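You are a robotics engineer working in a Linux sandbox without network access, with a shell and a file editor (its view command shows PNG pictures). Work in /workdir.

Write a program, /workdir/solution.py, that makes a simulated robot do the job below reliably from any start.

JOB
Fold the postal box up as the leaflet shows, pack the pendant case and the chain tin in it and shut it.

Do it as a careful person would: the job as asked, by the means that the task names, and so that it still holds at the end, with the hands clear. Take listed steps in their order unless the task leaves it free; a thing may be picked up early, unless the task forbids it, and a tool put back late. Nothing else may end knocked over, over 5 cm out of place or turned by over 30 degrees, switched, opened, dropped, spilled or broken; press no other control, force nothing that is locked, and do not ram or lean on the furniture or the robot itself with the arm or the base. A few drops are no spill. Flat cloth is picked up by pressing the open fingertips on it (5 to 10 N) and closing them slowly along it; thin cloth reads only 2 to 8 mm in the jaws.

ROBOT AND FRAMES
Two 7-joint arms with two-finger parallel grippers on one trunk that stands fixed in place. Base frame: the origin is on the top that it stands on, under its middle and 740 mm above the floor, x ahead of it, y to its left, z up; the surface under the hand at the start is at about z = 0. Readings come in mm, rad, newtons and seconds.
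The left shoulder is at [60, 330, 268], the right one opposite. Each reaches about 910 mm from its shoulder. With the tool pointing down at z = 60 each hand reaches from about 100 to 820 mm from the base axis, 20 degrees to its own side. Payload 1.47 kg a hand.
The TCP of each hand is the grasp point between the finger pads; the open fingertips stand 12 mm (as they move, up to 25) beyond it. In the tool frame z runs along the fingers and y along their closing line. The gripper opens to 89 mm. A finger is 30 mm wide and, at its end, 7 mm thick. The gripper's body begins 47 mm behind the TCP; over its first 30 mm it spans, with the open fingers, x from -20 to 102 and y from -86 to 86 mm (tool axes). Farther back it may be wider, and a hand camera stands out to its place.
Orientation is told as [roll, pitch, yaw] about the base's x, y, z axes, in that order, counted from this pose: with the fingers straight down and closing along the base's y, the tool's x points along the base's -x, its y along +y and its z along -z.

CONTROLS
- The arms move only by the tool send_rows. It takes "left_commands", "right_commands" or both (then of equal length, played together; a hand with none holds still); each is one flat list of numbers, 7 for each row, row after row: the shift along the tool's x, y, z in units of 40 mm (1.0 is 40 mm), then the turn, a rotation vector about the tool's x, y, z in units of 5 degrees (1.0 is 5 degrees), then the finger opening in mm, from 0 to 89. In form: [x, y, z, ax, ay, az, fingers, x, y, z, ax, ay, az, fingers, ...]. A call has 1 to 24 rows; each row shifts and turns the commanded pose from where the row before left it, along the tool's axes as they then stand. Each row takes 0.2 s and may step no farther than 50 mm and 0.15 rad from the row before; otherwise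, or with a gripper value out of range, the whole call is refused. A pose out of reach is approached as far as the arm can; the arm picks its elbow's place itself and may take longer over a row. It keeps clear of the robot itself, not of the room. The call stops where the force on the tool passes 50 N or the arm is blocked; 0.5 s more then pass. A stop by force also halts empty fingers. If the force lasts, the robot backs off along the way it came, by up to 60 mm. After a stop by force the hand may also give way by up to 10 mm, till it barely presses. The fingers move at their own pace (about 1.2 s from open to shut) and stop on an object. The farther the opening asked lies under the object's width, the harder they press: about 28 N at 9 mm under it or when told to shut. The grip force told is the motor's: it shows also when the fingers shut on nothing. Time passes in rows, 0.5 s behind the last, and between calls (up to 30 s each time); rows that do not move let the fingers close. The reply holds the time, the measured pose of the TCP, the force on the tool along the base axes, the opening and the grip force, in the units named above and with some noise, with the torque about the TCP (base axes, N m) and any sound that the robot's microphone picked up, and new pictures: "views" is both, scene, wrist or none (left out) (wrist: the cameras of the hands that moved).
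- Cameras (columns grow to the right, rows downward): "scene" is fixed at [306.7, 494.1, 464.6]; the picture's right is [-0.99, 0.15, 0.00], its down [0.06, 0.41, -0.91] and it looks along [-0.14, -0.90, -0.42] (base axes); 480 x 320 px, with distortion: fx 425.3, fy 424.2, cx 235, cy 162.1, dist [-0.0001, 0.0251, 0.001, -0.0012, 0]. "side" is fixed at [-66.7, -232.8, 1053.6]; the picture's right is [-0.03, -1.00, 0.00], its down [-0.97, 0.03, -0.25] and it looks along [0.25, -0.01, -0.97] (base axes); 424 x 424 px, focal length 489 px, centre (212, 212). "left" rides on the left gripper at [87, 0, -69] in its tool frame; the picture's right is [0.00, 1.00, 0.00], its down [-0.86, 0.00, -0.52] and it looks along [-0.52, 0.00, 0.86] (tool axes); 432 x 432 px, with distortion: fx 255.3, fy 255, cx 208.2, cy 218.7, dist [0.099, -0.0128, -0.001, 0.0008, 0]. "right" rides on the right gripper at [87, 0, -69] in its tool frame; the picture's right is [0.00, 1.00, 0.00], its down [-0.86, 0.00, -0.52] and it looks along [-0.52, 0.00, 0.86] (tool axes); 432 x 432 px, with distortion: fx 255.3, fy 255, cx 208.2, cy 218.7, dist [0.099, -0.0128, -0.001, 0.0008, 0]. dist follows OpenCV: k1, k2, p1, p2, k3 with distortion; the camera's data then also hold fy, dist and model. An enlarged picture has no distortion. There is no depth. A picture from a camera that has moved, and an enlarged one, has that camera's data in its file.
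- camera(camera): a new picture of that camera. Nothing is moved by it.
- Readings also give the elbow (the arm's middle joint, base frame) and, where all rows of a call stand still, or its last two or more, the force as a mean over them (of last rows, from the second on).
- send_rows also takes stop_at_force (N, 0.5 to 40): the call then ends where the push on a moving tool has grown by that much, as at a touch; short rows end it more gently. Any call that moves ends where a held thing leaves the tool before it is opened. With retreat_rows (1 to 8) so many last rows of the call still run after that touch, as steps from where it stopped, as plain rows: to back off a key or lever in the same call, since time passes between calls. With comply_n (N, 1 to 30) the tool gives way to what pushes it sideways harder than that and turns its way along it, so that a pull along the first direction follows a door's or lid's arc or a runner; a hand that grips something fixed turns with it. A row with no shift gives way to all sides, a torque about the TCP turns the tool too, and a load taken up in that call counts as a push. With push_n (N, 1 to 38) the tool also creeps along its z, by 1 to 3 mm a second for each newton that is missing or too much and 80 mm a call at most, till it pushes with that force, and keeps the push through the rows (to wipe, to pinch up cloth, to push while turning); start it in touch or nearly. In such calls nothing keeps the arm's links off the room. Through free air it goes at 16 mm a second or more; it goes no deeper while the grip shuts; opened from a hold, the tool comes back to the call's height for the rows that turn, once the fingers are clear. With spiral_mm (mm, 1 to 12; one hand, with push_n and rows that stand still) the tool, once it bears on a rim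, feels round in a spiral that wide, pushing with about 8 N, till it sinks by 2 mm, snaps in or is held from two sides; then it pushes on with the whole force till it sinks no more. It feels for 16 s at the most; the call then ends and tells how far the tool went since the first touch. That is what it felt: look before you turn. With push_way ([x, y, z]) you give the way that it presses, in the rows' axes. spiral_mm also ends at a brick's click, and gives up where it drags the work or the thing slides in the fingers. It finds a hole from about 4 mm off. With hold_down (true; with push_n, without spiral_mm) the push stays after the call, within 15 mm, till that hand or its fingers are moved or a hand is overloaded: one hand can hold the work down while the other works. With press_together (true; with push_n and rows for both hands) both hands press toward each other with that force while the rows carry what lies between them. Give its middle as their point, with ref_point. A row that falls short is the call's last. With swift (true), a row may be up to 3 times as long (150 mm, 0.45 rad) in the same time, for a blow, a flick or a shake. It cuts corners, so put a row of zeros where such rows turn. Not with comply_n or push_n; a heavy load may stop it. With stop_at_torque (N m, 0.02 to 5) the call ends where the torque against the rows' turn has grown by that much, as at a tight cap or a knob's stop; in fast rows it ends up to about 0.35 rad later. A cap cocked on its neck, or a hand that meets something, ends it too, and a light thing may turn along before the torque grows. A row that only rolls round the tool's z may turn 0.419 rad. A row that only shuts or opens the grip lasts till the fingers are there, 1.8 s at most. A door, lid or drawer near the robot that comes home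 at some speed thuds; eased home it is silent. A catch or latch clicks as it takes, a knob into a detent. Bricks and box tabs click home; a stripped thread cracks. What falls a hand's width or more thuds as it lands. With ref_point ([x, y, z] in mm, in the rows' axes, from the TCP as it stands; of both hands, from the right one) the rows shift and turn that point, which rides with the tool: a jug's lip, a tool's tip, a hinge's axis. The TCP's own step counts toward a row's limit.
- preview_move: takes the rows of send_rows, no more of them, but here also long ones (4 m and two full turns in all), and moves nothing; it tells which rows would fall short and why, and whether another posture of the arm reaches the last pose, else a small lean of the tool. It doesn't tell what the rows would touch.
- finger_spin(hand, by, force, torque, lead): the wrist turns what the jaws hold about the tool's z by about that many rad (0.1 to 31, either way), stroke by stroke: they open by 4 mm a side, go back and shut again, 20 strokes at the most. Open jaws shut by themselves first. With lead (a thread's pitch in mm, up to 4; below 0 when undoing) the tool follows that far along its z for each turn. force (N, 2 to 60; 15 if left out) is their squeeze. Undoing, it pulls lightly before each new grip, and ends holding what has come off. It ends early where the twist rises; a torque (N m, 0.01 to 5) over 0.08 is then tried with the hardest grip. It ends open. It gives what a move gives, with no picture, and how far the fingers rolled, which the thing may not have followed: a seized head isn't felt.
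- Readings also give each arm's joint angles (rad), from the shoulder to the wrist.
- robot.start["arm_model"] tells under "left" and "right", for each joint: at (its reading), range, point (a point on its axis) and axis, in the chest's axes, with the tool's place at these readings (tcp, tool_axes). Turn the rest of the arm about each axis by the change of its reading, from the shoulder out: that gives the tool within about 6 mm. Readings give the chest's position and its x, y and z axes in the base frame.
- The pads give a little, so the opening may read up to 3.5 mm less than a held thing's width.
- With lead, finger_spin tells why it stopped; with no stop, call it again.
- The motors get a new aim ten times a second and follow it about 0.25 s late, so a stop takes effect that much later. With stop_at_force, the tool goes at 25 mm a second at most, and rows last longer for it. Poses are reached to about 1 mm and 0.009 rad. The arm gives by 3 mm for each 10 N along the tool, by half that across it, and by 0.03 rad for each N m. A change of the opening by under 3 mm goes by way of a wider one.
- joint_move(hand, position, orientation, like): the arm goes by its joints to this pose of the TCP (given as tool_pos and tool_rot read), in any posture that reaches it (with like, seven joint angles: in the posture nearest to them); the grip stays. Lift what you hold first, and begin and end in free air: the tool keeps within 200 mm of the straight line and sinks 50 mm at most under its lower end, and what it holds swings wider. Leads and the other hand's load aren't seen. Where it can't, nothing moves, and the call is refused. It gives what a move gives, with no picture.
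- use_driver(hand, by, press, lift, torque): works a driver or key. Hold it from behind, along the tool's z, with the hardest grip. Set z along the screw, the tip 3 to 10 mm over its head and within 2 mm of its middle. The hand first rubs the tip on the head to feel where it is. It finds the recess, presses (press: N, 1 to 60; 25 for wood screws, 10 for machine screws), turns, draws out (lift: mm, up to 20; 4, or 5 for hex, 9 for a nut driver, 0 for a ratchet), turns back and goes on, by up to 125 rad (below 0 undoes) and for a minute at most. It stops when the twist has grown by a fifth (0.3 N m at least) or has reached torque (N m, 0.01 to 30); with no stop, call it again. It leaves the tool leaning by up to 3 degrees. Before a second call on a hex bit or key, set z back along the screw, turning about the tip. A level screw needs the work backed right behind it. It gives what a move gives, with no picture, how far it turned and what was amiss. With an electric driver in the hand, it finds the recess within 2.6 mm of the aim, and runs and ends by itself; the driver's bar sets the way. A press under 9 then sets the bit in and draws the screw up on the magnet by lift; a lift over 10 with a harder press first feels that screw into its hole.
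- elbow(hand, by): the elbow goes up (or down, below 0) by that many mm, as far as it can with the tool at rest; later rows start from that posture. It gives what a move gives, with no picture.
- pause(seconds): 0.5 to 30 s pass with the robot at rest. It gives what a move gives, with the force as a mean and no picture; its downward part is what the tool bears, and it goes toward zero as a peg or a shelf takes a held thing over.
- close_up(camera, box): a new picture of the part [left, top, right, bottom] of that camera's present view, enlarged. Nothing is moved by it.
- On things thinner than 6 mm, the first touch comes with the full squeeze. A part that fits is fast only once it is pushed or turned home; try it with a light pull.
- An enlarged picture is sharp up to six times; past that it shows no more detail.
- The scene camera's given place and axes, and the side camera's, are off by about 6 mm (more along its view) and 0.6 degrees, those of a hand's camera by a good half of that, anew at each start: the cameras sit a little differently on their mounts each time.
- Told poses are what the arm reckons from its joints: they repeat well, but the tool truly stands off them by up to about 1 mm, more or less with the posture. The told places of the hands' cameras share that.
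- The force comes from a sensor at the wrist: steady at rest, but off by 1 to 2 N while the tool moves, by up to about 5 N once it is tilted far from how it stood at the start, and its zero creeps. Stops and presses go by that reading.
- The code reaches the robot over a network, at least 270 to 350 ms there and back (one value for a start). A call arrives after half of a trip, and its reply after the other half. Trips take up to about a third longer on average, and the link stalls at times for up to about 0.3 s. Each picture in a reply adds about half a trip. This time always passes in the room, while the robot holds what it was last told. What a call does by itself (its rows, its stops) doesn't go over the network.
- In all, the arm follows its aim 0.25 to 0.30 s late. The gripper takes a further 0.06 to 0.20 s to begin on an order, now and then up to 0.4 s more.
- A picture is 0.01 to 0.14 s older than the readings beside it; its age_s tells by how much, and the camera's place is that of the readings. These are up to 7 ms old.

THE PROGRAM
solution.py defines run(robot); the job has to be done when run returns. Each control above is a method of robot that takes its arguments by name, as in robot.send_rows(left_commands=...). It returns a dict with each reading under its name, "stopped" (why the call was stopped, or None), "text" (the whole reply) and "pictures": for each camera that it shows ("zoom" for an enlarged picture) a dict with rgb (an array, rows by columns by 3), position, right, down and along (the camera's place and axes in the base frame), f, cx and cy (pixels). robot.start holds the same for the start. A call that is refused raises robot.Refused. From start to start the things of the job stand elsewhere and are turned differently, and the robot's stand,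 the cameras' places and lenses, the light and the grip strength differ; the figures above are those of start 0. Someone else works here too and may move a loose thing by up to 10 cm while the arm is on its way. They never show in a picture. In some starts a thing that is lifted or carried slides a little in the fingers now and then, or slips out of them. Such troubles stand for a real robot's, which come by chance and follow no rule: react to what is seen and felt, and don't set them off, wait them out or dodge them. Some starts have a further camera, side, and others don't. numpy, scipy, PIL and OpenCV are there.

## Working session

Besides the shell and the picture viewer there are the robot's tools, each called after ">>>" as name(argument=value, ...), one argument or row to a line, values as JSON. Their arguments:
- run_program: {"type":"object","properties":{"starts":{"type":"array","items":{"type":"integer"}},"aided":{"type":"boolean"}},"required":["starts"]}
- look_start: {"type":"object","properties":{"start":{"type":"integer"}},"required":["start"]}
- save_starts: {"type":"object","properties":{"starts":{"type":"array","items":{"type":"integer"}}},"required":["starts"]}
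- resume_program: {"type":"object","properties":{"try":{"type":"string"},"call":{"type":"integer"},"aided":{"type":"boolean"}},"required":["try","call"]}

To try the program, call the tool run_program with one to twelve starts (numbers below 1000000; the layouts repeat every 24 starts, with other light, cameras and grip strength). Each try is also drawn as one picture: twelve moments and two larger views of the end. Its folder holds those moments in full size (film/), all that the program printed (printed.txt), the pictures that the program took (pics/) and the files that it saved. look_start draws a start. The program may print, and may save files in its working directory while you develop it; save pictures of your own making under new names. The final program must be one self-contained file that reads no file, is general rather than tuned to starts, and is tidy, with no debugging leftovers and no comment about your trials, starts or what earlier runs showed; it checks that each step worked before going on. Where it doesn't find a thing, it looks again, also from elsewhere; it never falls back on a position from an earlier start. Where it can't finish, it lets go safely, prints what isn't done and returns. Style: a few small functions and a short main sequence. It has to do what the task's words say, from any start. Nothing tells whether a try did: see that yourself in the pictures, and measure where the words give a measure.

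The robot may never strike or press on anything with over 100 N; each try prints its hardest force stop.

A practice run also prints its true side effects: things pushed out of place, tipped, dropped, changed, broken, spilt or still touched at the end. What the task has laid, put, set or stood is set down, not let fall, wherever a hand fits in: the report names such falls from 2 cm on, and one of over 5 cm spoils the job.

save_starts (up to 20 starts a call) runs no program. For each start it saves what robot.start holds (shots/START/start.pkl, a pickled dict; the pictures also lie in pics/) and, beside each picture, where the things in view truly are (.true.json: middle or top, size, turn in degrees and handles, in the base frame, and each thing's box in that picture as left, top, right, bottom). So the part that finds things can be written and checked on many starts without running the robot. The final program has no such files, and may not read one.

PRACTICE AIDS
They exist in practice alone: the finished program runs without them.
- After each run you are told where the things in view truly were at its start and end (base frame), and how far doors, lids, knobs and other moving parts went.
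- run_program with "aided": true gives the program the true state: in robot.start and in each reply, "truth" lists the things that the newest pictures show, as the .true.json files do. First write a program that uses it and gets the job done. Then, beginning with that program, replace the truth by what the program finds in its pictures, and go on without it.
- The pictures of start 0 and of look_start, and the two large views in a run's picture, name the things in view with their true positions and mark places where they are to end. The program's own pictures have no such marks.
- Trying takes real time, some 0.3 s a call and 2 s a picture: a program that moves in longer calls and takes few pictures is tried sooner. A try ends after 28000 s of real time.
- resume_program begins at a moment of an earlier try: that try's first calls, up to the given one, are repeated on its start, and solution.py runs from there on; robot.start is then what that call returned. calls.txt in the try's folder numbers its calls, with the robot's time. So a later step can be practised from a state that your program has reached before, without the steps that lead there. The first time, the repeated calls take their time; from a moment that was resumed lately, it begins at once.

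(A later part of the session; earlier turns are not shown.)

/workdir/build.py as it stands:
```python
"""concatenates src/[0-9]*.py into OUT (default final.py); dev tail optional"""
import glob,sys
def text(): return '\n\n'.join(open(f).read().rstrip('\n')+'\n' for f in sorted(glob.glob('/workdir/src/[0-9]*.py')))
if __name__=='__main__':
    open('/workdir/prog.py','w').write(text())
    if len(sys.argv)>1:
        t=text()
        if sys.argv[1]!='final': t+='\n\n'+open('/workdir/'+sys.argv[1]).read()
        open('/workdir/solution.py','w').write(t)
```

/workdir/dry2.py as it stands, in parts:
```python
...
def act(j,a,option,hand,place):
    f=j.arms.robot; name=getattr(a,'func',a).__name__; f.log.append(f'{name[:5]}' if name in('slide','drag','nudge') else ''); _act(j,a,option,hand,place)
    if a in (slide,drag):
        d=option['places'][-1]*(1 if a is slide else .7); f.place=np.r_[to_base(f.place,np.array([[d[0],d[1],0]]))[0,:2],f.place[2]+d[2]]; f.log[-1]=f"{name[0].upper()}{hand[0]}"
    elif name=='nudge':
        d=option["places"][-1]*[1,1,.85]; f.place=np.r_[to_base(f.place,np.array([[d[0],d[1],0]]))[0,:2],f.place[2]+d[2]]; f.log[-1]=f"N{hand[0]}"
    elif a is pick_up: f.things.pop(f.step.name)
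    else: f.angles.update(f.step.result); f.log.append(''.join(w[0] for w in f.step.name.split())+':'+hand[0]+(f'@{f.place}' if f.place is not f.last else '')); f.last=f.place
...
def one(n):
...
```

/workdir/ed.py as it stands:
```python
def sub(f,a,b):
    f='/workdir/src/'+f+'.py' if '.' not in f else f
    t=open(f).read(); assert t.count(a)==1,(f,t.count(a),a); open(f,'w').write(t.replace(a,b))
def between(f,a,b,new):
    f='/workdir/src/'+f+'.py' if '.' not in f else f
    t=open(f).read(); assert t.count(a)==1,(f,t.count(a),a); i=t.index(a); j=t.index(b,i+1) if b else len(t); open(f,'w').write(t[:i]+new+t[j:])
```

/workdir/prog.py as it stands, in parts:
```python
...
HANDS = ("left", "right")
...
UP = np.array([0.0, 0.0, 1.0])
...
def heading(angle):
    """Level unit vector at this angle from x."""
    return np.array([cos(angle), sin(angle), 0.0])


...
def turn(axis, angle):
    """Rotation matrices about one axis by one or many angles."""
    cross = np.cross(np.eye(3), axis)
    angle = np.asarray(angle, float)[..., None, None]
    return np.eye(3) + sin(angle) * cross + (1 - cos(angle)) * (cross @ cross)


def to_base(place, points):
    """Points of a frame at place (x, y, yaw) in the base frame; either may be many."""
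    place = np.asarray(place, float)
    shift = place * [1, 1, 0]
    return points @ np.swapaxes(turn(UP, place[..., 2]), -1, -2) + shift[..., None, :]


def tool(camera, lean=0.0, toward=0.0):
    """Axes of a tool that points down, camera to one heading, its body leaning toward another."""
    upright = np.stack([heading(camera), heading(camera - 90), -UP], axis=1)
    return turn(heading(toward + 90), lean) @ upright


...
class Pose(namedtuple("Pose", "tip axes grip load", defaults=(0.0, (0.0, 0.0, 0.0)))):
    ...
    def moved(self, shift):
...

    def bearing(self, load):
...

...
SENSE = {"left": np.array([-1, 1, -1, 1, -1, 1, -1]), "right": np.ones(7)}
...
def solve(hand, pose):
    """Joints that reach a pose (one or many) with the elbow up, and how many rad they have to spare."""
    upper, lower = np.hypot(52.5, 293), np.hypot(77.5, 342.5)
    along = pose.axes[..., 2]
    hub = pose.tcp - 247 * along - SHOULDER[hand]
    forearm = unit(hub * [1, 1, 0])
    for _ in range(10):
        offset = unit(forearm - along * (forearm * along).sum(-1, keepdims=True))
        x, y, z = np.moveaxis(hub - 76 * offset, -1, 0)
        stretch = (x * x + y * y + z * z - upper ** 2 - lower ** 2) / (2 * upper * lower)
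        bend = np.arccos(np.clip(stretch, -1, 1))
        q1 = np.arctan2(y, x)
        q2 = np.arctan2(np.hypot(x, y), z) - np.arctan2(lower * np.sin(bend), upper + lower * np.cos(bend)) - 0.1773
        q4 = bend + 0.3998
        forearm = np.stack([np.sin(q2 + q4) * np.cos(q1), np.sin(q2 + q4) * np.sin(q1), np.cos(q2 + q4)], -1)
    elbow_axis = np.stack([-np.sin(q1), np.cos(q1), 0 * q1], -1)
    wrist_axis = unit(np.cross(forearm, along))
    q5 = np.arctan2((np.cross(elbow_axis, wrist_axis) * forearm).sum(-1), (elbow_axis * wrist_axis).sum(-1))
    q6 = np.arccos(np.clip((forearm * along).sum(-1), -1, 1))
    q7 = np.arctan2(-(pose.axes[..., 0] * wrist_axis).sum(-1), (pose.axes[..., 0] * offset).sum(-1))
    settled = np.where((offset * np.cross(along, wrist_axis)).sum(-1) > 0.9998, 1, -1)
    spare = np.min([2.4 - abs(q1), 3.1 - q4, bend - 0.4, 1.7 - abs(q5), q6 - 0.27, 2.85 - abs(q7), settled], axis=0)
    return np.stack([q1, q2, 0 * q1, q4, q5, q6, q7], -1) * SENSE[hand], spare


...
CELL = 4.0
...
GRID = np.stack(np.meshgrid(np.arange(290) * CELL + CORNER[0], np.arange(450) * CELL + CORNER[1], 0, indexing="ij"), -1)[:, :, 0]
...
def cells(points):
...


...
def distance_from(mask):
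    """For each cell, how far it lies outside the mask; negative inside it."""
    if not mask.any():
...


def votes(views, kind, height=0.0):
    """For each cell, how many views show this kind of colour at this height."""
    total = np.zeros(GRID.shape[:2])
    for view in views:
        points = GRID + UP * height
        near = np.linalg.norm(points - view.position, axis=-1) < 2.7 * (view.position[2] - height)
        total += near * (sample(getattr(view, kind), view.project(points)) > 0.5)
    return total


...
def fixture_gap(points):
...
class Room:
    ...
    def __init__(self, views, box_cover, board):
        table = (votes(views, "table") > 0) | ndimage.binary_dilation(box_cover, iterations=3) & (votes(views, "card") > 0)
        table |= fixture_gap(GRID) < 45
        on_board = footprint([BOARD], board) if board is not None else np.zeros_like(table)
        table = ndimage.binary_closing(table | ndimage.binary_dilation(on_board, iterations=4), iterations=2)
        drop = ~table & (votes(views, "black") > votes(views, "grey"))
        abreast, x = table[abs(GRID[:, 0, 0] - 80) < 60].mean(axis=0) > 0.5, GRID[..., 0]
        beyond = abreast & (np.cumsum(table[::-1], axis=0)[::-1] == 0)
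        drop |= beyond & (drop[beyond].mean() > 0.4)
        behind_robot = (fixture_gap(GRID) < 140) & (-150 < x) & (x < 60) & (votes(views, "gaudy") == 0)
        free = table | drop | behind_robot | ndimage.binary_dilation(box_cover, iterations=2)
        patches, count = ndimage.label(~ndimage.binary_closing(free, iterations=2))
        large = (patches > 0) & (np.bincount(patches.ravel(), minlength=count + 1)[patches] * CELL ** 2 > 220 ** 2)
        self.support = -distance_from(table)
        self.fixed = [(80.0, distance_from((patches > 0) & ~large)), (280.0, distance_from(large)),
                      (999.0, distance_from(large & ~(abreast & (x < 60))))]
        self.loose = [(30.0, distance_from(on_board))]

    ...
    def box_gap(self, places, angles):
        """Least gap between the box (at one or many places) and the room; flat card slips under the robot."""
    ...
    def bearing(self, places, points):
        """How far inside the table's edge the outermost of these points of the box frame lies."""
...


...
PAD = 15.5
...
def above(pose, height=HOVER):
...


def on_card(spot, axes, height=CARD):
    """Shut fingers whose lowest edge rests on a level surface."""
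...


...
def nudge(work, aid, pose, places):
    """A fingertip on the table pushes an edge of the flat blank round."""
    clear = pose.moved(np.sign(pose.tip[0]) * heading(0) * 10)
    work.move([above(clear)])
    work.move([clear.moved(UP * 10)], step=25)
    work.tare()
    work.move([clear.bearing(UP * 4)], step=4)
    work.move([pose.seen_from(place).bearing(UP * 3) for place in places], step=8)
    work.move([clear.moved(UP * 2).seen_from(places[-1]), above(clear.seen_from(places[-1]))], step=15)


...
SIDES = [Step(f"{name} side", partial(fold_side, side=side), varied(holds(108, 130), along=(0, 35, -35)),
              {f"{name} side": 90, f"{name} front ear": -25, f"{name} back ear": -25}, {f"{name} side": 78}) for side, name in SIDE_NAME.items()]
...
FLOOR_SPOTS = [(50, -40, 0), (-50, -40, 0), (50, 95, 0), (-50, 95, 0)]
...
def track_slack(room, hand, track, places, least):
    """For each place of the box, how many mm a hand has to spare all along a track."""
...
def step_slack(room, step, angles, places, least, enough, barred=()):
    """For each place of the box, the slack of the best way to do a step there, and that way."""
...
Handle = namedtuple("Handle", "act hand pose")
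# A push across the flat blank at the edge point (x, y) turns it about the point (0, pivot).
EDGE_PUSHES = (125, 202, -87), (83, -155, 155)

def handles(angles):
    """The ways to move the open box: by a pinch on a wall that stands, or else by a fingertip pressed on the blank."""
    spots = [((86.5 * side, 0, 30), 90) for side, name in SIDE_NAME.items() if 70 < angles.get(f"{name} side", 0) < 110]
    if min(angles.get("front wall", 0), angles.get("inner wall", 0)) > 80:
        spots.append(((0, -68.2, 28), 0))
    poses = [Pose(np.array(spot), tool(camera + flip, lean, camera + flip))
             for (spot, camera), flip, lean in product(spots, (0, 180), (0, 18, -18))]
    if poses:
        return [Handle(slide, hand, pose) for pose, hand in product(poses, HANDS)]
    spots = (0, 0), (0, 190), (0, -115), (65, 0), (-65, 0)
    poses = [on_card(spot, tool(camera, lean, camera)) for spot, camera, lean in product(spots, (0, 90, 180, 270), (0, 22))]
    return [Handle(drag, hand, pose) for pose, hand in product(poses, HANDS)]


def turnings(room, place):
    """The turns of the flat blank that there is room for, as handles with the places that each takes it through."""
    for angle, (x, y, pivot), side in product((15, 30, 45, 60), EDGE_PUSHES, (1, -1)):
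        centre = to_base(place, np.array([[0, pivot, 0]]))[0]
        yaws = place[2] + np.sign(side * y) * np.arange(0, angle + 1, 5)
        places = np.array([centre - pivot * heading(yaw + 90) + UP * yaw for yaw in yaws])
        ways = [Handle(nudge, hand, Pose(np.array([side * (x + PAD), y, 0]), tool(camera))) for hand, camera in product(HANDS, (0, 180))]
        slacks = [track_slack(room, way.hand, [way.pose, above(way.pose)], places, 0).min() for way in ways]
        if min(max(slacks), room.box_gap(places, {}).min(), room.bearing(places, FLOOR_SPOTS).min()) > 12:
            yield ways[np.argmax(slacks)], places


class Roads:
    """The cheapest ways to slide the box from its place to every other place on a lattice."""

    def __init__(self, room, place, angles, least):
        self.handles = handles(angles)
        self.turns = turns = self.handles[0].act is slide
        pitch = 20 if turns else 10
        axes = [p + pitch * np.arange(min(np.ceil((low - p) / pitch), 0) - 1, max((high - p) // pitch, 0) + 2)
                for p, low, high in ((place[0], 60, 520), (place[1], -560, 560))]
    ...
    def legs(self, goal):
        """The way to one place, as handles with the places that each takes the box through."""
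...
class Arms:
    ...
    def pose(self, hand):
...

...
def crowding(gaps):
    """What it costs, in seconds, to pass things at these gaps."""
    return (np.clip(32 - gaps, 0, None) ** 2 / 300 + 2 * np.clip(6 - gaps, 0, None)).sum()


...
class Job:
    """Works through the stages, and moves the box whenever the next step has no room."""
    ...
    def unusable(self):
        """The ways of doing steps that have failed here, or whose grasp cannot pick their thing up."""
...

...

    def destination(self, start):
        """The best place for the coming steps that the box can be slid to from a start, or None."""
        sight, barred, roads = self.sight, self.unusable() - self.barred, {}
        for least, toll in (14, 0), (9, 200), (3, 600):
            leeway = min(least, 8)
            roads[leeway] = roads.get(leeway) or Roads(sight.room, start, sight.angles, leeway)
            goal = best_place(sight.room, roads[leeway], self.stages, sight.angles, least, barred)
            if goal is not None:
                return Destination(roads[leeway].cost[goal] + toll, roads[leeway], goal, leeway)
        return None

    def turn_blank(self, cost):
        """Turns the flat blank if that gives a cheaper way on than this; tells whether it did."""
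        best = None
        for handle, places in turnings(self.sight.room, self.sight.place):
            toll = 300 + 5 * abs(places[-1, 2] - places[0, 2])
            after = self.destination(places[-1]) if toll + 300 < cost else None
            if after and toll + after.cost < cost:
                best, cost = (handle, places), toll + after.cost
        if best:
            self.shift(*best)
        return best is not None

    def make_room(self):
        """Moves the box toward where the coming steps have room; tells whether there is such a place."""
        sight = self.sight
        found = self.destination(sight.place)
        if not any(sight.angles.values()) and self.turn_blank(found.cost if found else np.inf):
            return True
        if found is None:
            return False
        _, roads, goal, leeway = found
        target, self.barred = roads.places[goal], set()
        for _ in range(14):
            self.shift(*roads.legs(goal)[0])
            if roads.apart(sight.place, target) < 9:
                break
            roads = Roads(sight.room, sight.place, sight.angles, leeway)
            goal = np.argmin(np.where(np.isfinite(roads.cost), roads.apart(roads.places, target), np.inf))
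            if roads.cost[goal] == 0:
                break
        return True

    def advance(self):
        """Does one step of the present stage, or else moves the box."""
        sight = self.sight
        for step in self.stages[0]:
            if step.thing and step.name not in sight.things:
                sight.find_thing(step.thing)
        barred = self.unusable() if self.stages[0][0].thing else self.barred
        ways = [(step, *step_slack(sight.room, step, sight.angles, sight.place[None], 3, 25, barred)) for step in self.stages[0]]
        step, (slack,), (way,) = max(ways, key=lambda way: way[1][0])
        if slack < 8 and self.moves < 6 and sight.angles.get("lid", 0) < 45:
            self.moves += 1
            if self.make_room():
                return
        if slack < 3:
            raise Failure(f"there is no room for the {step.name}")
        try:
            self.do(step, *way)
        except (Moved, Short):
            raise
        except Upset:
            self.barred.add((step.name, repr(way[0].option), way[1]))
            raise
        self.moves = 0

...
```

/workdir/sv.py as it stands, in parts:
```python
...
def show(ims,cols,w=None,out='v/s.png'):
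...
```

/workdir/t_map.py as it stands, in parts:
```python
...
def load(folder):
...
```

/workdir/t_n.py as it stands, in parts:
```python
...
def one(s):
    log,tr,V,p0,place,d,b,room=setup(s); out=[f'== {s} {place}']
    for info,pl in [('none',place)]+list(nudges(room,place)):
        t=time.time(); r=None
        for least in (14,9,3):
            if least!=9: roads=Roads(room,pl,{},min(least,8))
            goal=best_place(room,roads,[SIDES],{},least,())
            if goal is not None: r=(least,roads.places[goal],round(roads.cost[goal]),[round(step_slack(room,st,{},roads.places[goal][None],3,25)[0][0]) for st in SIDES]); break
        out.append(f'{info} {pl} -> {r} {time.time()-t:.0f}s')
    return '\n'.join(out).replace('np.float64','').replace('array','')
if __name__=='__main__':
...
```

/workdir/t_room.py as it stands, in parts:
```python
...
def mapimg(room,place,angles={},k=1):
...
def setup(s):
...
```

```bash
cd /workdir; cat > e1.py <<'EOF'
from ed import *
sub('1_arm','''    spare = np.min([2.4 - abs(q1), 3.1 - q4,''','''    inward = q1 * SENSE[hand][0]
    spare = np.min([2.4 + inward, 1.85 - inward, 3.1 - q4,''')
sub('8_route','''    return (np.clip(32 - gaps, 0, None) ** 2 / 300 + 2 * np.clip(6 - gaps, 0, None)).sum()''',
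'''    near, touching, blocked = (np.clip(limit - gaps, 0, None) for limit in (32, 6, min(-8, gaps[0])))
    return (near ** 2 / 300 + 2 * touching + 40 * blocked).sum()''')
EOF
python3 e1.py; python3 build.py; cat > t_d5.py <<'EOF'
import dry2,sys
from dry2 import *
_sh=Job.shift
def shift(j,handle,places):
    print('SHIFT',handle.act.__name__,handle.hand,handle.pose.tip,handle.pose.axes[:,0],j.sight.place,'->',places[-1],len(places),file=sys.stderr); _sh(j,handle,places); print('   now',j.sight.place,j.arms.robot.place,file=sys.stderr)
Job.shift=shift
_d=Job.destination
def dest(j,start):
    r=_d(j,start); print('DEST',start,r and (r.cost,r.roads.places[r.goal],r.leeway,np.isfinite(r.roads.cost).sum(),[(l[0].hand,l[0].pose.tip,l[1][-1]) for l in r.roads.legs(r.goal)]),file=sys.stderr); 
    if r is None: pickle.dump((j.sight.room,start),open('dbg.pkl','wb'))
    return r
Job.destination=dest
print(one(int(sys.argv[1])))
EOF
OMP_NUM_THREADS=1 OPENBLAS_NUM_THREADS=1 timeout 570 python3 t_d5.py 20 -v 2>&1 | sed -e 's/array//g' -e 's/np.float64//g' -e 's/  */ /g' | cut -c1-420
```

```text
DEST [ 96. -184. 89.] ((958.8559864603495), ([266., -94., 89.]), 8, np.int64(541), [('left', ([ 0., -115., 3.]), ([ 176., -124., 89.])), ('left', ([-65., 0., 3.]), ([266., -94., 89.]))])
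SHIFT drag left [ 0. -115. 3.] [-0. -1. 0.] [ 96. -184. 89.] -> [ 176. -124. 89.] 9
 now [ 152. -142. 89.] [ 151. -142. 89.]
SHIFT drag right [ 0. -115. 3.] [-0. -1. 0.] [ 152. -142. 89.] -> [ 152. -122. 89.] 3
 now [ 152. -128. 89.] [ 152. -128. 89.]
DEST [ 152. -128. 89.] None
20: cpu 24 sim 62 calls 37 Dl Dr
 giving up, there is no room for the right side; not done: right side, left side, right front ear, right back e
```

```bash
cd /workdir; cat > t_v.py <<'EOF'
from t_room import *
room,start=pickle.load(open('dbg.pkl','rb'))
P=GRID[100:200:2,130:290:2].reshape(-1,3).copy(); P[:,2]=89
im=mapimg(room,start)[::-1,::-1].copy(); ims=[]
for h in HANDS:
  for lean in (0,22):
    s=np.max([track_slack(room,h,[p,above(p)],P,-50) for c in (0,90,180,270) for p in [on_card((0,0),tool(c,lean,c))]],axis=0)
    s=np.minimum(s,room.bearing(P,[(0,0,0)])-20)
    I=im.copy(); ij=cells(P[s>=8]); I[ij]=(255,0,0); ims.append(cv2.resize(I[60:210,120:310][::-1,::-1],None,fx=3,fy=3,interpolation=0))
show(ims,2)
EOF
OMP_NUM_THREADS=1 python3 t_v.py
```

```text
(no output)
```

View /workdir/v/s.png

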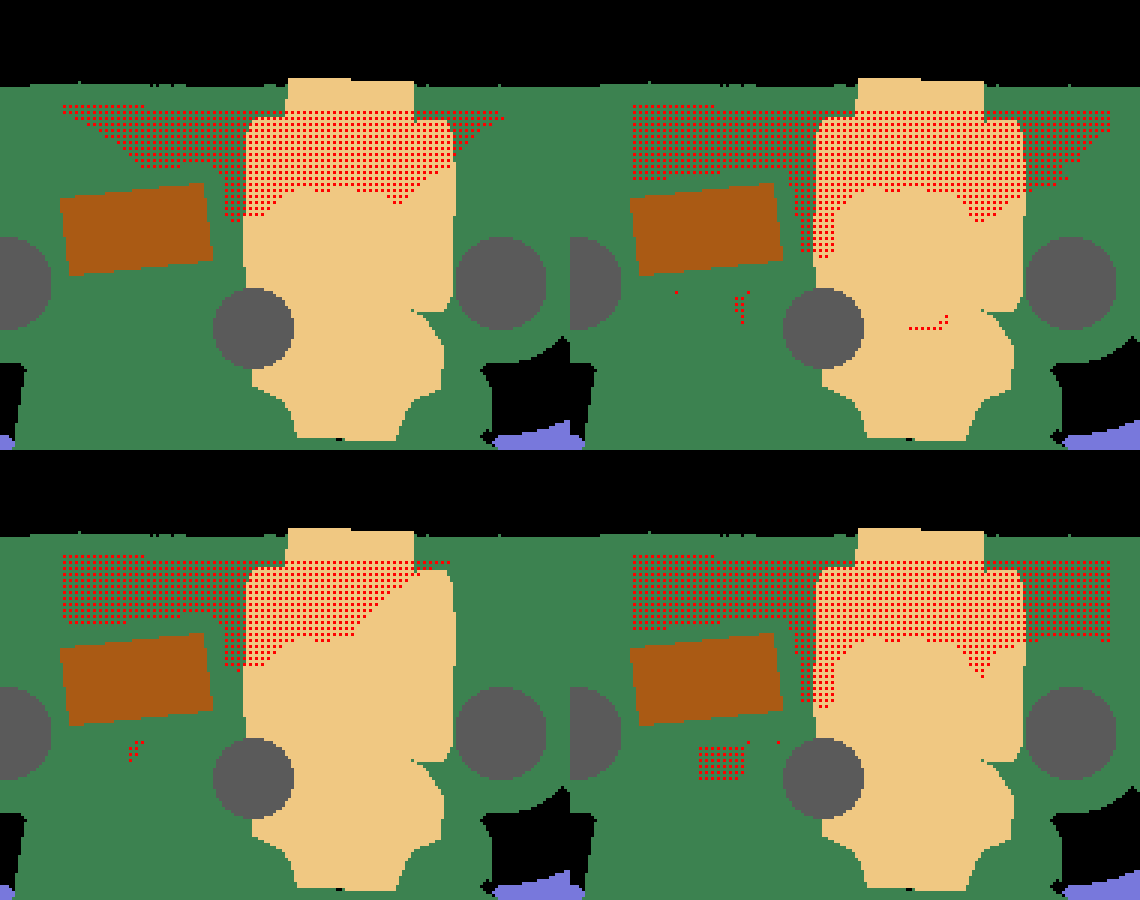

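```bash
cd /workdir; cat > e1.py <<'EOF'
from ed import *
sub('6_plan','''spots = (0, 0), (0, 190), (0, -115), (65, 0), (-65, 0)''','''spots = (0, 0), (0, 190), (0, 97), (0, -50), (0, -105), (65, 0), (-65, 0)''')
EOF
python3 e1.py; python3 build.py; OMP_NUM_THREADS=1 OPENBLAS_NUM_THREADS=1 timeout 570 python3 t_d4.py -v 21 20 2 13 2>&1 | cut -c1-420
```

```text
21: cpu 55 sim 200 calls 120 Nr Dl Dl Dl Dl Dl Dl Dl ls:l@[260. 418. -45.]
   giving up, there is no room for the right side; not done: right side, right front ear, right back ear, left fr
20: cpu 26 sim 62 calls 37 Dl Dr
   giving up, there is no room for the right side; not done: right side, left side, right front ear, right back e
2: cpu 118 sim 786 calls 436 Dr Dr ls:r@[177. 157. 114.] Sr rs:l@[257. 16. 452.] rbe:r lfe:l rfe:r lbe:l Sr fw:r@[217. 55. 797.] iw:r Sr lw:r@[ 198. -145. 1059.] rw:r f:l bw:r ct:l pc:l Sl l:r@[ 237. 376. 1277.] le:l
   tight {('reach', 'rows'): (6, 'chain tin')}
13: cpu 202 sim 852 calls 497 Dr Dr Dr rs:l@[247.  2. 75.] ls:r rbe:r Sr lbe:l@[265.  2. 90.] rfe:r lfe:l Sr fw:r@[225. 41. 435.] iw:r Sr lw:l@[227. 81. 555.] f:r rw:l bw:r ct:l pc:l Sr Sr Sr Sr Sr Sr l:r@[268. -39. 900.] le:l
   tight {('reach', 'rows'): (5, 'lid')}
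```

```bash
cd /workdir; (OMP_NUM_THREADS=1 OPENBLAS_NUM_THREADS=1 timeout 570 python3 t_d5.py 21 -v 2>&1 | sed -e 's/array//g' -e 's/np.float64//g' -e 's/  */ /g' | cut -c1-320 | grep DEST > o21.txt; OMP_NUM_THREADS=1 OPENBLAS_NUM_THREADS=1 timeout 570 python3 t_d5.py 20 -v 2>&1 | sed -e 's/array//g' -e 's/np.float64//g' -e 's/  */ /g' | cut -c1-420 > o20.txt) & OMP_NUM_THREADS=1 OPENBLAS_NUM_THREADS=1 timeout 570 python3 t_d5.py 13 -v 2>&1 | sed -e 's/array//g' -e 's/np.float64//g' -e 's/  */ /g' | cut -c1-320 | tail -22; wait; cat o21.txt o20.txt
```

```text
SHIFT slide right [ 0. -68. 28.] [1. 0. 0.] [226. 41. 435.] -> [226. 81. 555.] 17
 now [227. 81. 555.] [227. 81. 555.]
DEST [228. 81. 555.] ((1034.7346372197744), ([268., -59., 900.]), 3, np.int64(4278), [('right', ([ 0., -68., 28.]), ([268., -59., 900.]))])
SHIFT slide right [ 0. -68. 28.] [-1. 0. 0.] [228. 81. 555.] -> [268. -59. 900.] 8
 now [268. -59. 900.] [268. -59. 900.]
DEST [268. -59. 900.] ((866.4026118633191), ([268., -79., 900.]), 3, np.int64(4270), [('right', ([ 0., -68., 28.]), ([268., -79., 900.]))])
SHIFT slide right [ 0. -68. 28.] [-1. 0. 0.] [268. -59. 900.] -> [268. -79. 900.] 2
 now [268. -79. 900.] [268. -79. 900.]
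DEST [268. -79. 900.] ((866.4026118633191), ([268., -99., 900.]), 3, np.int64(4292), [('right', ([ 0., -68., 28.]), ([268., -99., 900.]))])
SHIFT slide right [ 0. -68. 28.] [-1. 0. 0.] [268. -79. 900.] -> [268. -99. 900.] 2
 now [268. -99. 900.] [ 268. -100. 900.]
DEST [268. -99. 900.] ((931.5740247475554), ([268., -39., 900.]), 3, np.int64(4251), [('right', ([ 0., -68., 28.]), ([268., -39., 900.]))])
SHIFT slide right [ 0. -68. 28.] [-1. 0. 0.] [268. -99. 900.] -> [268. -39. 900.] 4
 now [268. -39. 900.] [268. -39. 900.]
DEST [268. -39. 900.] ((931.5740247475554), ([268., -99., 900.]), 3, np.int64(4260), [('right', ([ 0., -68., 28.]), ([268., -99., 900.]))])
SHIFT slide right [ 0. -68. 28.] [-1. 0. 0.] [268. -39. 900.] -> [268. -99. 900.] 4
 now [268. -99. 900.] [268. -99. 901.]
DEST [268. -99. 900.] ((931.5740247475554), ([268., -39., 900.]), 3, np.int64(4226), [('right', ([ 0., -68., 28.]), ([268., -39., 900.]))])
SHIFT slide right [ 0. -68. 28.] [-1. 0. 0.] [268. -99. 900.] -> [268. -39. 900.] 4
 now [268. -39. 900.] [268. -39. 900.]
13: cpu 132 sim 852 calls 497 Dr Dr Dr rs:l@[247. 2. 75.] ls:r rbe:r Sr lbe:l@[265. 2. 90.] rfe:r lfe:l Sr fw:r@[225. 41. 435.] iw:r Sr lw:l@[227. 81. 555.] f:r rw:l bw:r ct:l pc:l Sr Sr Sr Sr Sr Sr l:r@[268. -39. 900.] le:l
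 tight {('reach', 'rows'): (5, 'lid')}
DEST [ 68. 166. -71.] ((1467.8603335177716), ([218., 476., -71.]), 8, np.int64(258), [('left', ([ 0., 190., 9.]), ([198., 476., -71.])), ('left', ([ 0., 97., 3.]), ([218., 476., -71.]))])
DEST [ 58. 186. -56.] ((1509.6735354938469), ([248., 426., -56.]), 8, np.int64(374), [('left', ([ 0., 190., 9.]), ([168., 406., -56.])), ('left', ([ 0., 190., 3.]), ([248., 426., -56.]))])
DEST [ 43. 203. -41.] ((492.71972700259323), ([173., 173., -41.]), 8, np.int64(485), [('right', ([65., 0., 3.]), ([173., 173., -41.]))])
DEST [ 43. 204. -45.] ((1547.4298135836084), ([253., 414., -45.]), 3, np.int64(476), [('left', ([65., 0., 9.]), ([253., 414., -45.]))])
DEST [253. 412. -45.] ((583.9250770062815), ([263., 422., -45.]), 8, np.int64(411), [('left', ([ 0., 97., 3.]), ([263., 422., -45.]))])
DEST [261. 420. -45.] None
DEST [ 96. -184. 89.] ((1249.2484339234668), ([296., -94., 89.]), 8, np.int64(578), [('left', ([ 0., -105., 3.]), ([ 176., -124., 89.])), ('left', ([-65., 0., 3.]), ([ 286., -114., 89.])), ('right', ([ 0., 97., 3.]), ([296., -94., 89.]))])
SHIFT drag left [ 0. -105. 3.] [-0. -1. 0.] [ 96. -184. 89.] -> [ 176. -124. 89.] 9
 now [ 152. -142. 89.] [ 151. -142. 89.]
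SHIFT drag right [ 0. -105. 3.] [-0. -1. 0.] [ 152. -142. 89.] -> [ 152. -122. 89.] 3
 now [ 152. -128. 89.] [ 152. -128. 89.]
DEST [ 152. -128. 89.] None
20: cpu 15 sim 62 calls 37 Dl Dr
 giving up, there is no room for the right side; not done: right side, left side, right front ear, right back e
```

```bash
cd /workdir; cat > t_v.py <<'EOF'
from t_room import *
np.set_printoptions(precision=0,suppress=True,linewidth=200)
room,start=pickle.load(open('dbg.pkl','rb')); print(start,room.box_gap(start,{}))
for st in (start,np.array([96,-184,89.]),np.array([152,-142,89.])):
    R=Roads(room,st,{},3); ok=np.isfinite(R.cost); P=R.places[ok]; print(ok.sum(),len(ok),P.min(0),P.max(0))
X,Y=np.meshgrid(np.arange(100,320,10),np.arange(-200,-60,10),indexing='ij'); P=np.stack([X,Y,X*0+89],-1).reshape(-1,3)
print(room.box_gap(P,{}).reshape(X.shape)); print(room.bearing(P,FLOOR_SPOTS).reshape(X.shape)[:,[0,5,10]].T)
EOF
OMP_NUM_THREADS=1 python3 t_v.py
```

```text
[ 152. -128.   89.] 42.0
16 286 [ 112. -158.   89.] [152. -98.  89.]
572 591 [  96. -544.   89.] [296. -84.  89.]
55 346 [ 102. -242.   89.] [172. -92.  89.]
[[ 12.  14.  10.  11.  10.  10.   6.   6.   6.   2.   2.   2.  -2. -12.]
 [ 20.  21.  18.  18.  18.  18.  14.  14.  12.  10.  10.   7.   2. -10.]
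 [ 30.  32.  30.  30.  30.  28.  26.  26.  23.  22.  14.   6.  -6. -10.]
 [ 37.  40.  38.  38.  38.  36.  34.  34.  31.  26.  14.   6.  -6. -12.]
 [ 49.  51.  50.  50.  50.  47.  46.  46.  34.  26.  14.   7.  -2. -10.]
 [ 55.  59.  58.  58.  57.  55.  54.  46.  34.  26.  14.   6.  -6. -10.]
 [ 59.  67.  70.  70.  69.  66.  54.  46.  34.  26.  14.   6.  -4. -11.]
 [ 62.  70.  78.  78.  74.  66.  54.  46.  34.  26.  14.   6.  -6. -12.]
 [ 66.  73.  84.  86.  74.  66.  54.  46.  34.  26.  14.   6.  -2. -12.]
 [ 72.  79.  89.  86.  76.  66.  56.  46.  37.  26.  18.   6.  -2. -10.]
 [ 77.  84.  93.  86.  78.  66.  58.  46.  38.  26.  18.   6.  -2. -12.]
 [ 86.  91.  98.  86.  78.  66.  58.  46.  38.  26.  18.   6.  -2. -12.]
 [ 91.  97.  98.  86.  78.  66.  59.  47.  39.  27.  20.   9.   2. -10.]
 [100. 105.  99.  87.  80.  68.  60.  49.  41.  30.  22.  10.   2. -10.]
 [106. 110. 102.  90.  82.  70.  62.  50.  42.  30.  22.  10.   2.  -9.]
 [116. 110. 102.  90.  82.  70.  62.  50.  42.  30.  22.  11.   4.  -6.]
 [122. 111. 103.  91.  84.  72.  64.  52.  45.  34.  26.  14.   6.  -6.]
 [124. 113. 105.  93.  85.  74.  66.  54.  46.  34.  26.  14.   6.  -6.]
 [126. 114. 106.  94.  86.  74.  66.  54.  46.  34.  26.  14.   6.  -4.]
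 [126. 114. 106.  94.  86.  74.  66.  54.  46.  34.  26.  14.   6.  -6.]
 [126. 114. 106.  94.  86.  74.  66.  54.  46.  34.  26.  14.   7.  -2.]
 [126. 114. 106.  94.  86.  74.  66.  54.  46.  34.  26.  14.   6.  -6.]]
[[-12.  -2.   6.   4.  -2.  -7. -14. -18. -12.  -6.  -9. -20. -24. -18. -10.   2.  10.  10.   2. -10. -18. -30.]
 [  2.   4.   9.   2.  -4.  -6.  -9.  -6.  -4.   4.   4.  -2.  -2.   2.   2.   7.  12.  10.   2.  -9. -18. -27.]
 [-12.  -6.   6.   4.  -2.  -7. -14. -18. -12.  -6.  -9. -20. -24. -18. -10.   2.  10.  11.   2.  -6. -18. -26.]]
```

```bash
cd /workdir; cat > e1.py <<'EOF'
from ed import *
sub('4_room','''def votes(views''','''def hull(mask):
    """The convex hull of the largest patch of a mask."""
    patches = ndimage.label(ndimage.binary_opening(mask, iterations=2))[0]
    largest = patches == np.bincount(patches[patches > 0]).argmax()
    return cv2.fillConvexPoly(np.zeros(mask.shape, np.uint8), cv2.convexHull(np.argwhere(largest)[:, ::-1].astype(np.int32)), 1) > 0


def votes(views''')
sub('4_room','''        table |= fixture_gap(GRID) < 45
''','''        self.support = -distance_from(hull(table))
        table |= fixture_gap(GRID) < 45
''')
sub('4_room','''        self.support = -distance_from(table)
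''','')
between('6_plan','# A push across the flat','def handles','''# The flat blank's middle and its radius of friction, and spots on its right edge with their outward headings.
BLANK_MIDDLE, BLANK_RADIUS = np.array([0, 48, 0]), 144
EDGE_SPOTS = (125, 202, 0), (71.5, 277, 15.7), (136, -88, 0), (83, -155, 0), (110, -127, -90)


''')
between('6_plan','def turnings(','class Roads','''def turnings(room, place):
    """The turns of the flat blank that there is room for, as handles with the places that each takes it through."""
    for angle, (x, y, out), side in product((15, 30, 45, 60), EDGE_SPOTS, (1, -1)):
        spot, out = np.array([side * x, y, 0]), 90 + side * (out - 90)
        lever = (spot - BLANK_MIDDLE) @ heading(out + 90)
        pivot = BLANK_MIDDLE - heading(out + 90) * BLANK_RADIUS ** 2 / lever
        yaws = place[2] + np.sign(lever) * np.arange(0, angle + 1, 5)
        places = to_base(place, pivot[None]) - turn(UP, yaws) @ pivot + UP * yaws[:, None]
        ways = [Handle(nudge, hand, on_card(spot + PAD * heading(out), tool(out + flip, lean, out + 90), 0))
                for hand, flip, lean in product(HANDS, (0, 180), (0, 20, -20))]
        slacks = [min(track_slack(room, way.hand, [way.pose, above(way.pose)], places, 0).min(), 25) for way in ways]
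        if min(max(slacks), room.box_gap(places, {}).min(), room.bearing(places, FLOOR_SPOTS + [spot]).min()) > 12:
            yield ways[np.argmax(slacks)], places


''')
sub('5_steps','''    clear = pose.moved(np.sign(pose.tip[0]) * heading(0) * 10)''','''    clear = pose.moved(10 * pose.axes[:, 0] * np.sign(pose.axes[:, 0] @ pose.tip))''')
sub('9_job','''    def destination(self, start):
        """The best place for the coming steps that the box can be slid to from a start, or None."""
        sight, barred, roads = self.sight, self.unusable() - self.barred, {}
        for least, toll in (14, 0), (9, 200), (3, 600):
            leeway = min(least, 8)
''','''    def destination(self, start, slack):
        """The best place for the coming steps, with more than this slack, that the box can be slid to, or None."""
        sight, barred, roads = self.sight, self.unusable() - self.barred, {}
        for least, toll in (14, 0), (9, 200), (6, 400), (3, 600):
            if least <= slack + 1:
                break
            leeway = 8 if least > 8 else 3
''')
sub('9_job','self.destination(places[-1]) if','self.destination(places[-1], 5) if')
sub('9_job','''    def make_room(self):
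        """Moves the box toward where the coming steps have room; tells whether there is such a place."""
        sight = self.sight
        found = self.destination(sight.place)''','''    def make_room(self, slack):
        """Moves the box toward where the coming steps have more slack; tells whether there is such a place."""
        sight = self.sight
        found = self.destination(sight.place, slack)''')
sub('9_job','if self.make_room():','if self.make_room(slack):')
EOF
python3 e1.py; python3 build.py; sed -i 's/def dest(j,start):/def dest(j,start,sl):/; s/r=_d(j,start);/r=_d(j,start,sl);/' t_d5.py; cat > t_v.py <<'EOF'
from t_room import *
def f(s):
    log,tr,V,p0,place,d,b,room=setup(s); im=mapimg(room,(900,900,0)); return im[20:230]
from multiprocessing import Pool
with Pool(2) as P: show(P.map(f,range(24)),4,360)
EOF
OMP_NUM_THREADS=1 python3 t_v.py
```

```text
(no output)
```

View /workdir/v/s.png

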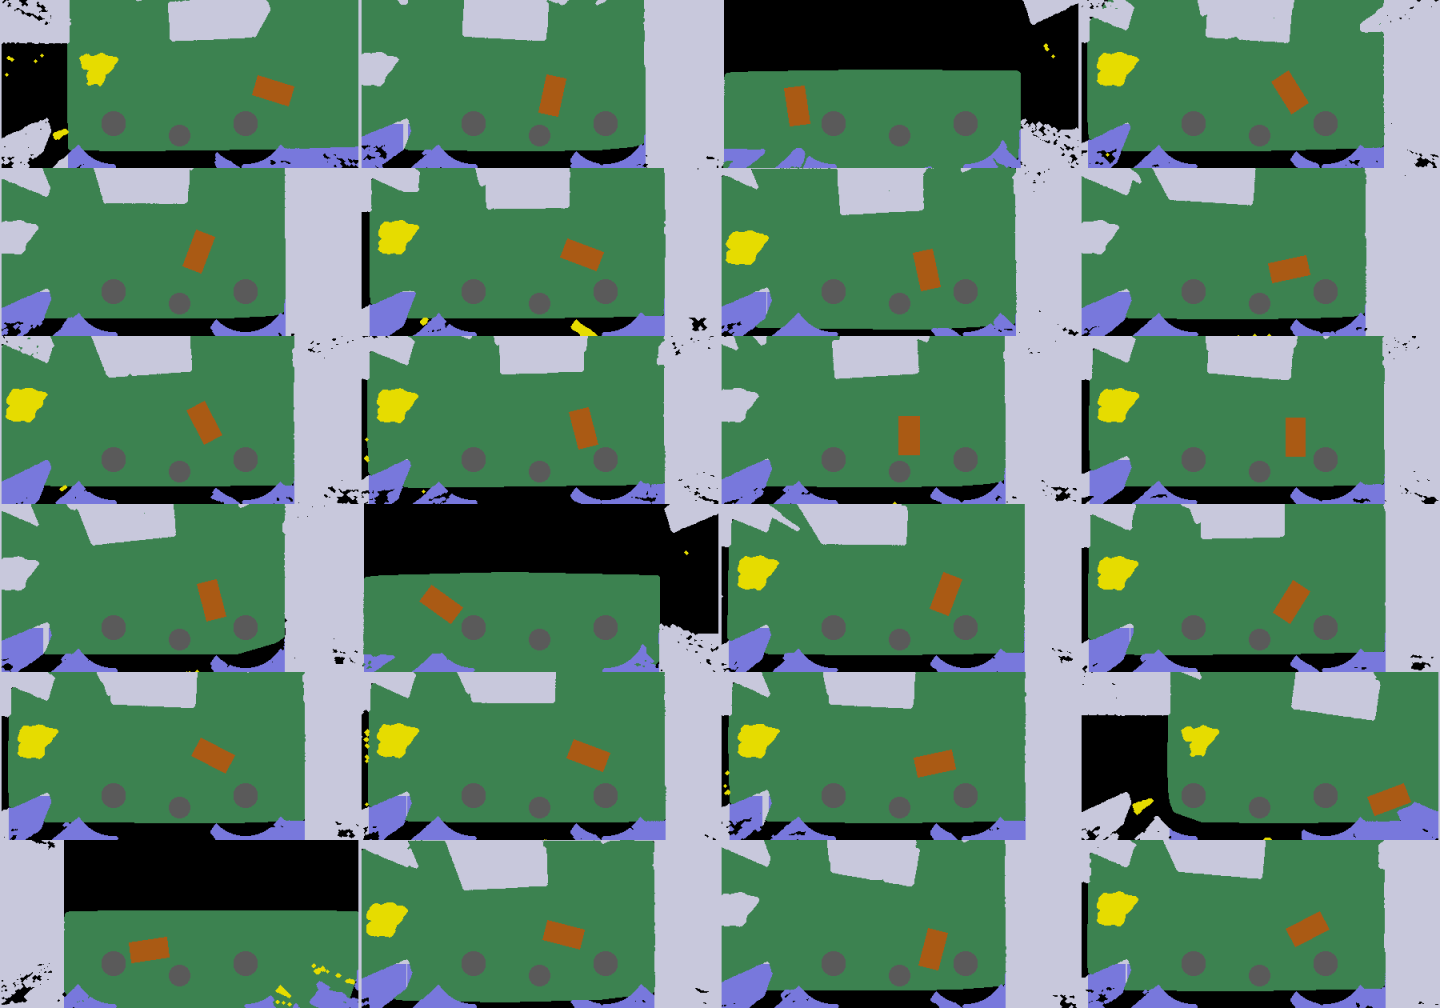

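```bash
cd /workdir; cat > e1.py <<'EOF'
from ed import *
sub('4_room','''        table = (votes(views, "table") > 0) | ndimage.binary_dilation(box_cover, iterations=3) & (votes(views, "card") > 0)
        self.support = -distance_from(hull(table))
        table |= fixture_gap(GRID) < 45
''','''        table = votes(views, "table") > 0
        self.support = -distance_from(hull(table))
        table |= ndimage.binary_dilation(box_cover, iterations=3) & (votes(views, "card") > 0) | (fixture_gap(GRID) < 45)
''')
EOF
python3 e1.py; python3 build.py; OMP_NUM_THREADS=1 OPENBLAS_NUM_THREADS=1 timeout 570 python3 t_d4.py -v 21 20 2 13 12 2>&1 | cut -c1-420
```

```text
21: cpu 70 sim 264 calls 164 Nr Dr Dr Dr Dr Dl Dl Dl Dl Dl Dl Dl ls:l@[259. 420. -45.]
   giving up, there is no room for the right side; not done: right side, right front ear, right back ear, left fr
20: cpu 73 sim 822 calls 465 Dl Dl Dr Dl rs:l@[ 270. -191.  89.] ls:r rbe:l rfe:l Sl lfe:l@[ 270. -190. 179.] lbe:r Sl fw:l@[230. -50. 464.] iw:l Sr f:l@[ 271. -349. 719.] lw:l rw:r Sr bw:r@[ 231. -189. 1057.] pc:l ct:l Sr l:l@[ 251. -369. 1064.] le:r
2: cpu 79 sim 716 calls 402 Dr Dr ls:r@[170. 122. 114.] Sr rs:l@[270. 21. 452.] rbe:r lfe:l rfe:r lbe:l Sr fw:r@[230. 60. 797.] iw:r Sl rw:r@[ 172. -160. 1052.] f:l lw:l bw:l
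   giving up, the pendant case is not to be seen; not done: pendant case, chain tin, lid, lid's edge
13: cpu 82 sim 764 calls 424 Dr Dr Dr Dr rs:l@[261. -11. 75.] ls:r rbe:r Sr lbe:l@[280. -31. 90.] rfe:r lfe:l fw:l Sl iw:l@[220. -71. 98.] Sl rw:r@[ 161. -131. 330.] f:l lw:r bw:l
   tight {('room', 'rows'): (-3, 'front wall')}
   giving up, the pendant case is not to be seen; not done: pendant case, chain tin, lid, lid's edge
12: cpu 110 sim 845 calls 472 Nl Dr Dr rs:r@[177. 128. -85.] Sr ls:r@[256. 168. -2.] rfe:r rbe:l Sr lfe:l@[256. 188. 103.] lbe:r Sr Sr fw:l@[356. 188. 185.] iw:l f:r rw:l Sr lw:l@[195. 70. 260.] bw:r ct:l pc:l Sr l:r@[356. 151. 545.] le:l
```

```bash
cd /workdir; cat > e1.py <<'EOF'
from ed import *
between('4_room','def hull(mask)','def votes(','''def hull(mask):
    """The convex hull of a mask's large patches."""
    corners = cv2.convexHull(np.argwhere(large_patches(ndimage.binary_opening(mask, iterations=2), 150))[:, ::-1].astype(np.int32))
    return cv2.fillConvexPoly(np.zeros(mask.shape, np.uint8), corners, 1) > 0


''')
sub('4_room','''def hull(mask)''','''def large_patches(mask, size):
    """The patches of a mask that cover more than a square of this size."""
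    patches = ndimage.label(mask)[0]
    return mask & (np.bincount(patches.ravel())[patches] * CELL ** 2 > size ** 2)


def hull(mask)''')
between('4_room','        patches, count = ndimage.label(~nd','        self.loose = [(30.0','''        taken = ~ndimage.binary_closing(free, iterations=2)
        large = large_patches(taken, 220)
        self.fixed = [(80.0, distance_from(taken & ~large)), (280.0, distance_from(large)),
                      (999.0, distance_from(large & ~(abreast & (x < 60))))]
''')
EOF
python3 e1.py; python3 build.py; OMP_NUM_THREADS=1 OPENBLAS_NUM_THREADS=1 timeout 570 python3 t_d5.py 21 -v 2>&1 | sed -e 's/array//g' -e 's/np.float64//g' -e 's/  */ /g' | cut -c1-220 | grep -v now | head -50
```

```text
DEST [ 68. 166. -71.] ((1393.5937527907056), ([218., 476., -71.]), 8, np.int64(258), [('left', ([ 0., 190., 9.]), ([118., 386., -71.])), ('left', ([ 0., 190., 3.]), ([218., 476., -71.]))])
DEST [ 58. 186. -56.] ((1494.065121732229), ([248., 426., -56.]), 8, np.int64(374), [('left', ([ 0., 190., 9.]), ([158., 396., -56.])), ('left', ([ 0., 190., 3.]), ([248., 426., -56.]))])
DEST [ 73. 144. -86.] None
DEST [ 56. 175. -56.] ((1233.2082712014053), ([246., 425., -56.]), 8, np.int64(381), [('left', ([ 0., 190., 9.]), ([246., 425., -56.]))])
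DEST [ 64. 151. -86.] None
DEST [ 43. 203. -41.] ((445.7025636939264), ([163., 173., -41.]), 8, np.int64(484), [('right', ([65., 0., 3.]), ([163., 173., -41.]))])
SHIFT nudge right [140. 202. 0.] [1. 0. 0.] [ 68. 166. -71.] -> [ 43. 203. -41.] 7
DEST [ 43. 203. -46.] ((932.0076304512306), ([143., 143., -46.]), 3, np.int64(476), [('right', ([65., 0., 3.]), ([143., 143., -46.]))])
DEST [ 25. 217. -31.] None
DEST [ 28. 206. -31.] None
DEST [ 45. 188. -61.] ((955.1029921569012), ([225., 438., -61.]), 8, np.int64(372), [('left', ([ 0., 190., 9.]), ([225., 438., -61.]))])
DEST [ 13. 205. -16.] None
SHIFT drag right [65. 0. 3.] [0. 1. 0.] [ 43. 203. -46.] -> [143. 143. -46.] 11
SHIFT drag right [65. 0. 3.] [0. 1. 0.] [ 99. 175. -46.] -> [139. 145. -46.] 5
SHIFT drag right [65. 0. 3.] [-1. 0. 0.] [127. 154. -46.] -> [137. 144. -46.] 2
SHIFT drag right [65. 0. 3.] [-1. 0. 0.] [134. 147. -46.] -> [144. 147. -46.] 2
DEST [141. 147. -46.] ((1411.659572628014), ([261., 417., -46.]), 8, np.int64(414), [('left', ([ 0., 190., 9.]), ([261., 417., -46.]))])
SHIFT drag left [ 0. 190. 9.] [ 0. 1. -0.] [141. 147. -46.] -> [261. 417. -46.] 31
SHIFT drag left [ 0. 190. 9.] [ 0. 1. -0.] [134. 203. -46.] -> [264. 423. -46.] 26
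SHIFT drag left [ 0. 190. 9.] [ 0. 1. -0.] [134. 259. -46.] -> [264. 419. -46.] 20
SHIFT drag left [ 0. 190. 3.] [-1. 0. 0.] [147. 315. -46.] -> [257. 415. -46.] 14
SHIFT drag left [ 0. 190. 3.] [-1. 0. 0.] [189. 372. -46.] -> [259. 422. -46.] 8
SHIFT drag left [ 0. 97. 3.] [-1. 0. 0.] [238. 407. -46.] -> [258. 417. -46.] 3
SHIFT drag left [ 0. 97. 3.] [-1. 0. 0.] [252. 414. -46.] -> [262. 424. -46.] 2
DEST [259. 421. -46.] None
21: cpu 89 sim 264 calls 164 Nr Dr Dr Dr Dr Dl Dl Dl Dl Dl Dl Dl ls:l@[259. 420. -45.]
 giving up, there is no room for the right side; not done: right side, right front ear, right back ear, left fr
```

```bash
cd /workdir; cat > t_v.py <<'EOF'
from t_room import *
log,tr,V,p0,place,d,b,room=setup(int(sys.argv[1]))
def f(yaw):
    P=GRID[105:200:3,190:350:3].reshape(-1,3).copy(); P[:,2]=yaw
    g=room.box_gap(P,{}); P=P[(g>6)&(room.bearing(P,FLOOR_SPOTS)>5)]
    s=np.max([step_slack(room,st,{},P,3,25)[0] for st in SIDES],axis=0)
    hs=np.max([np.minimum(track_slack(room,h.hand,[h.pose,above(h.pose)],P,8),room.bearing(P,[h.pose.tip])-20) for h in handles({})],axis=0)
    I=mapimg(room,(900,900,0))[::-1,::-1].copy()
    for m,c in ((s>-999,(0,0,0)),(hs>=8,(0,0,255)),(s>=3,(255,128,0)),(s>=14,(255,0,0))):
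        for k in (0,1):
            for l in (0,1): i,j=cells(P[m]); I[i+k,j+l]=c
    I=cv2.resize(I[80:230,150:380][::-1,::-1],None,fx=2,fy=2,interpolation=0); cv2.putText(I,str(yaw),(5,20),0,.7,(255,255,255),2); return I
from multiprocessing import Pool
with Pool(2) as P: show(P.map(f,[-116,-101,-86,-71,-56,-46,-36,-26,-11]),3)
EOF
OMP_NUM_THREADS=1 python3 t_v.py 21
```

```text
(no output)
```

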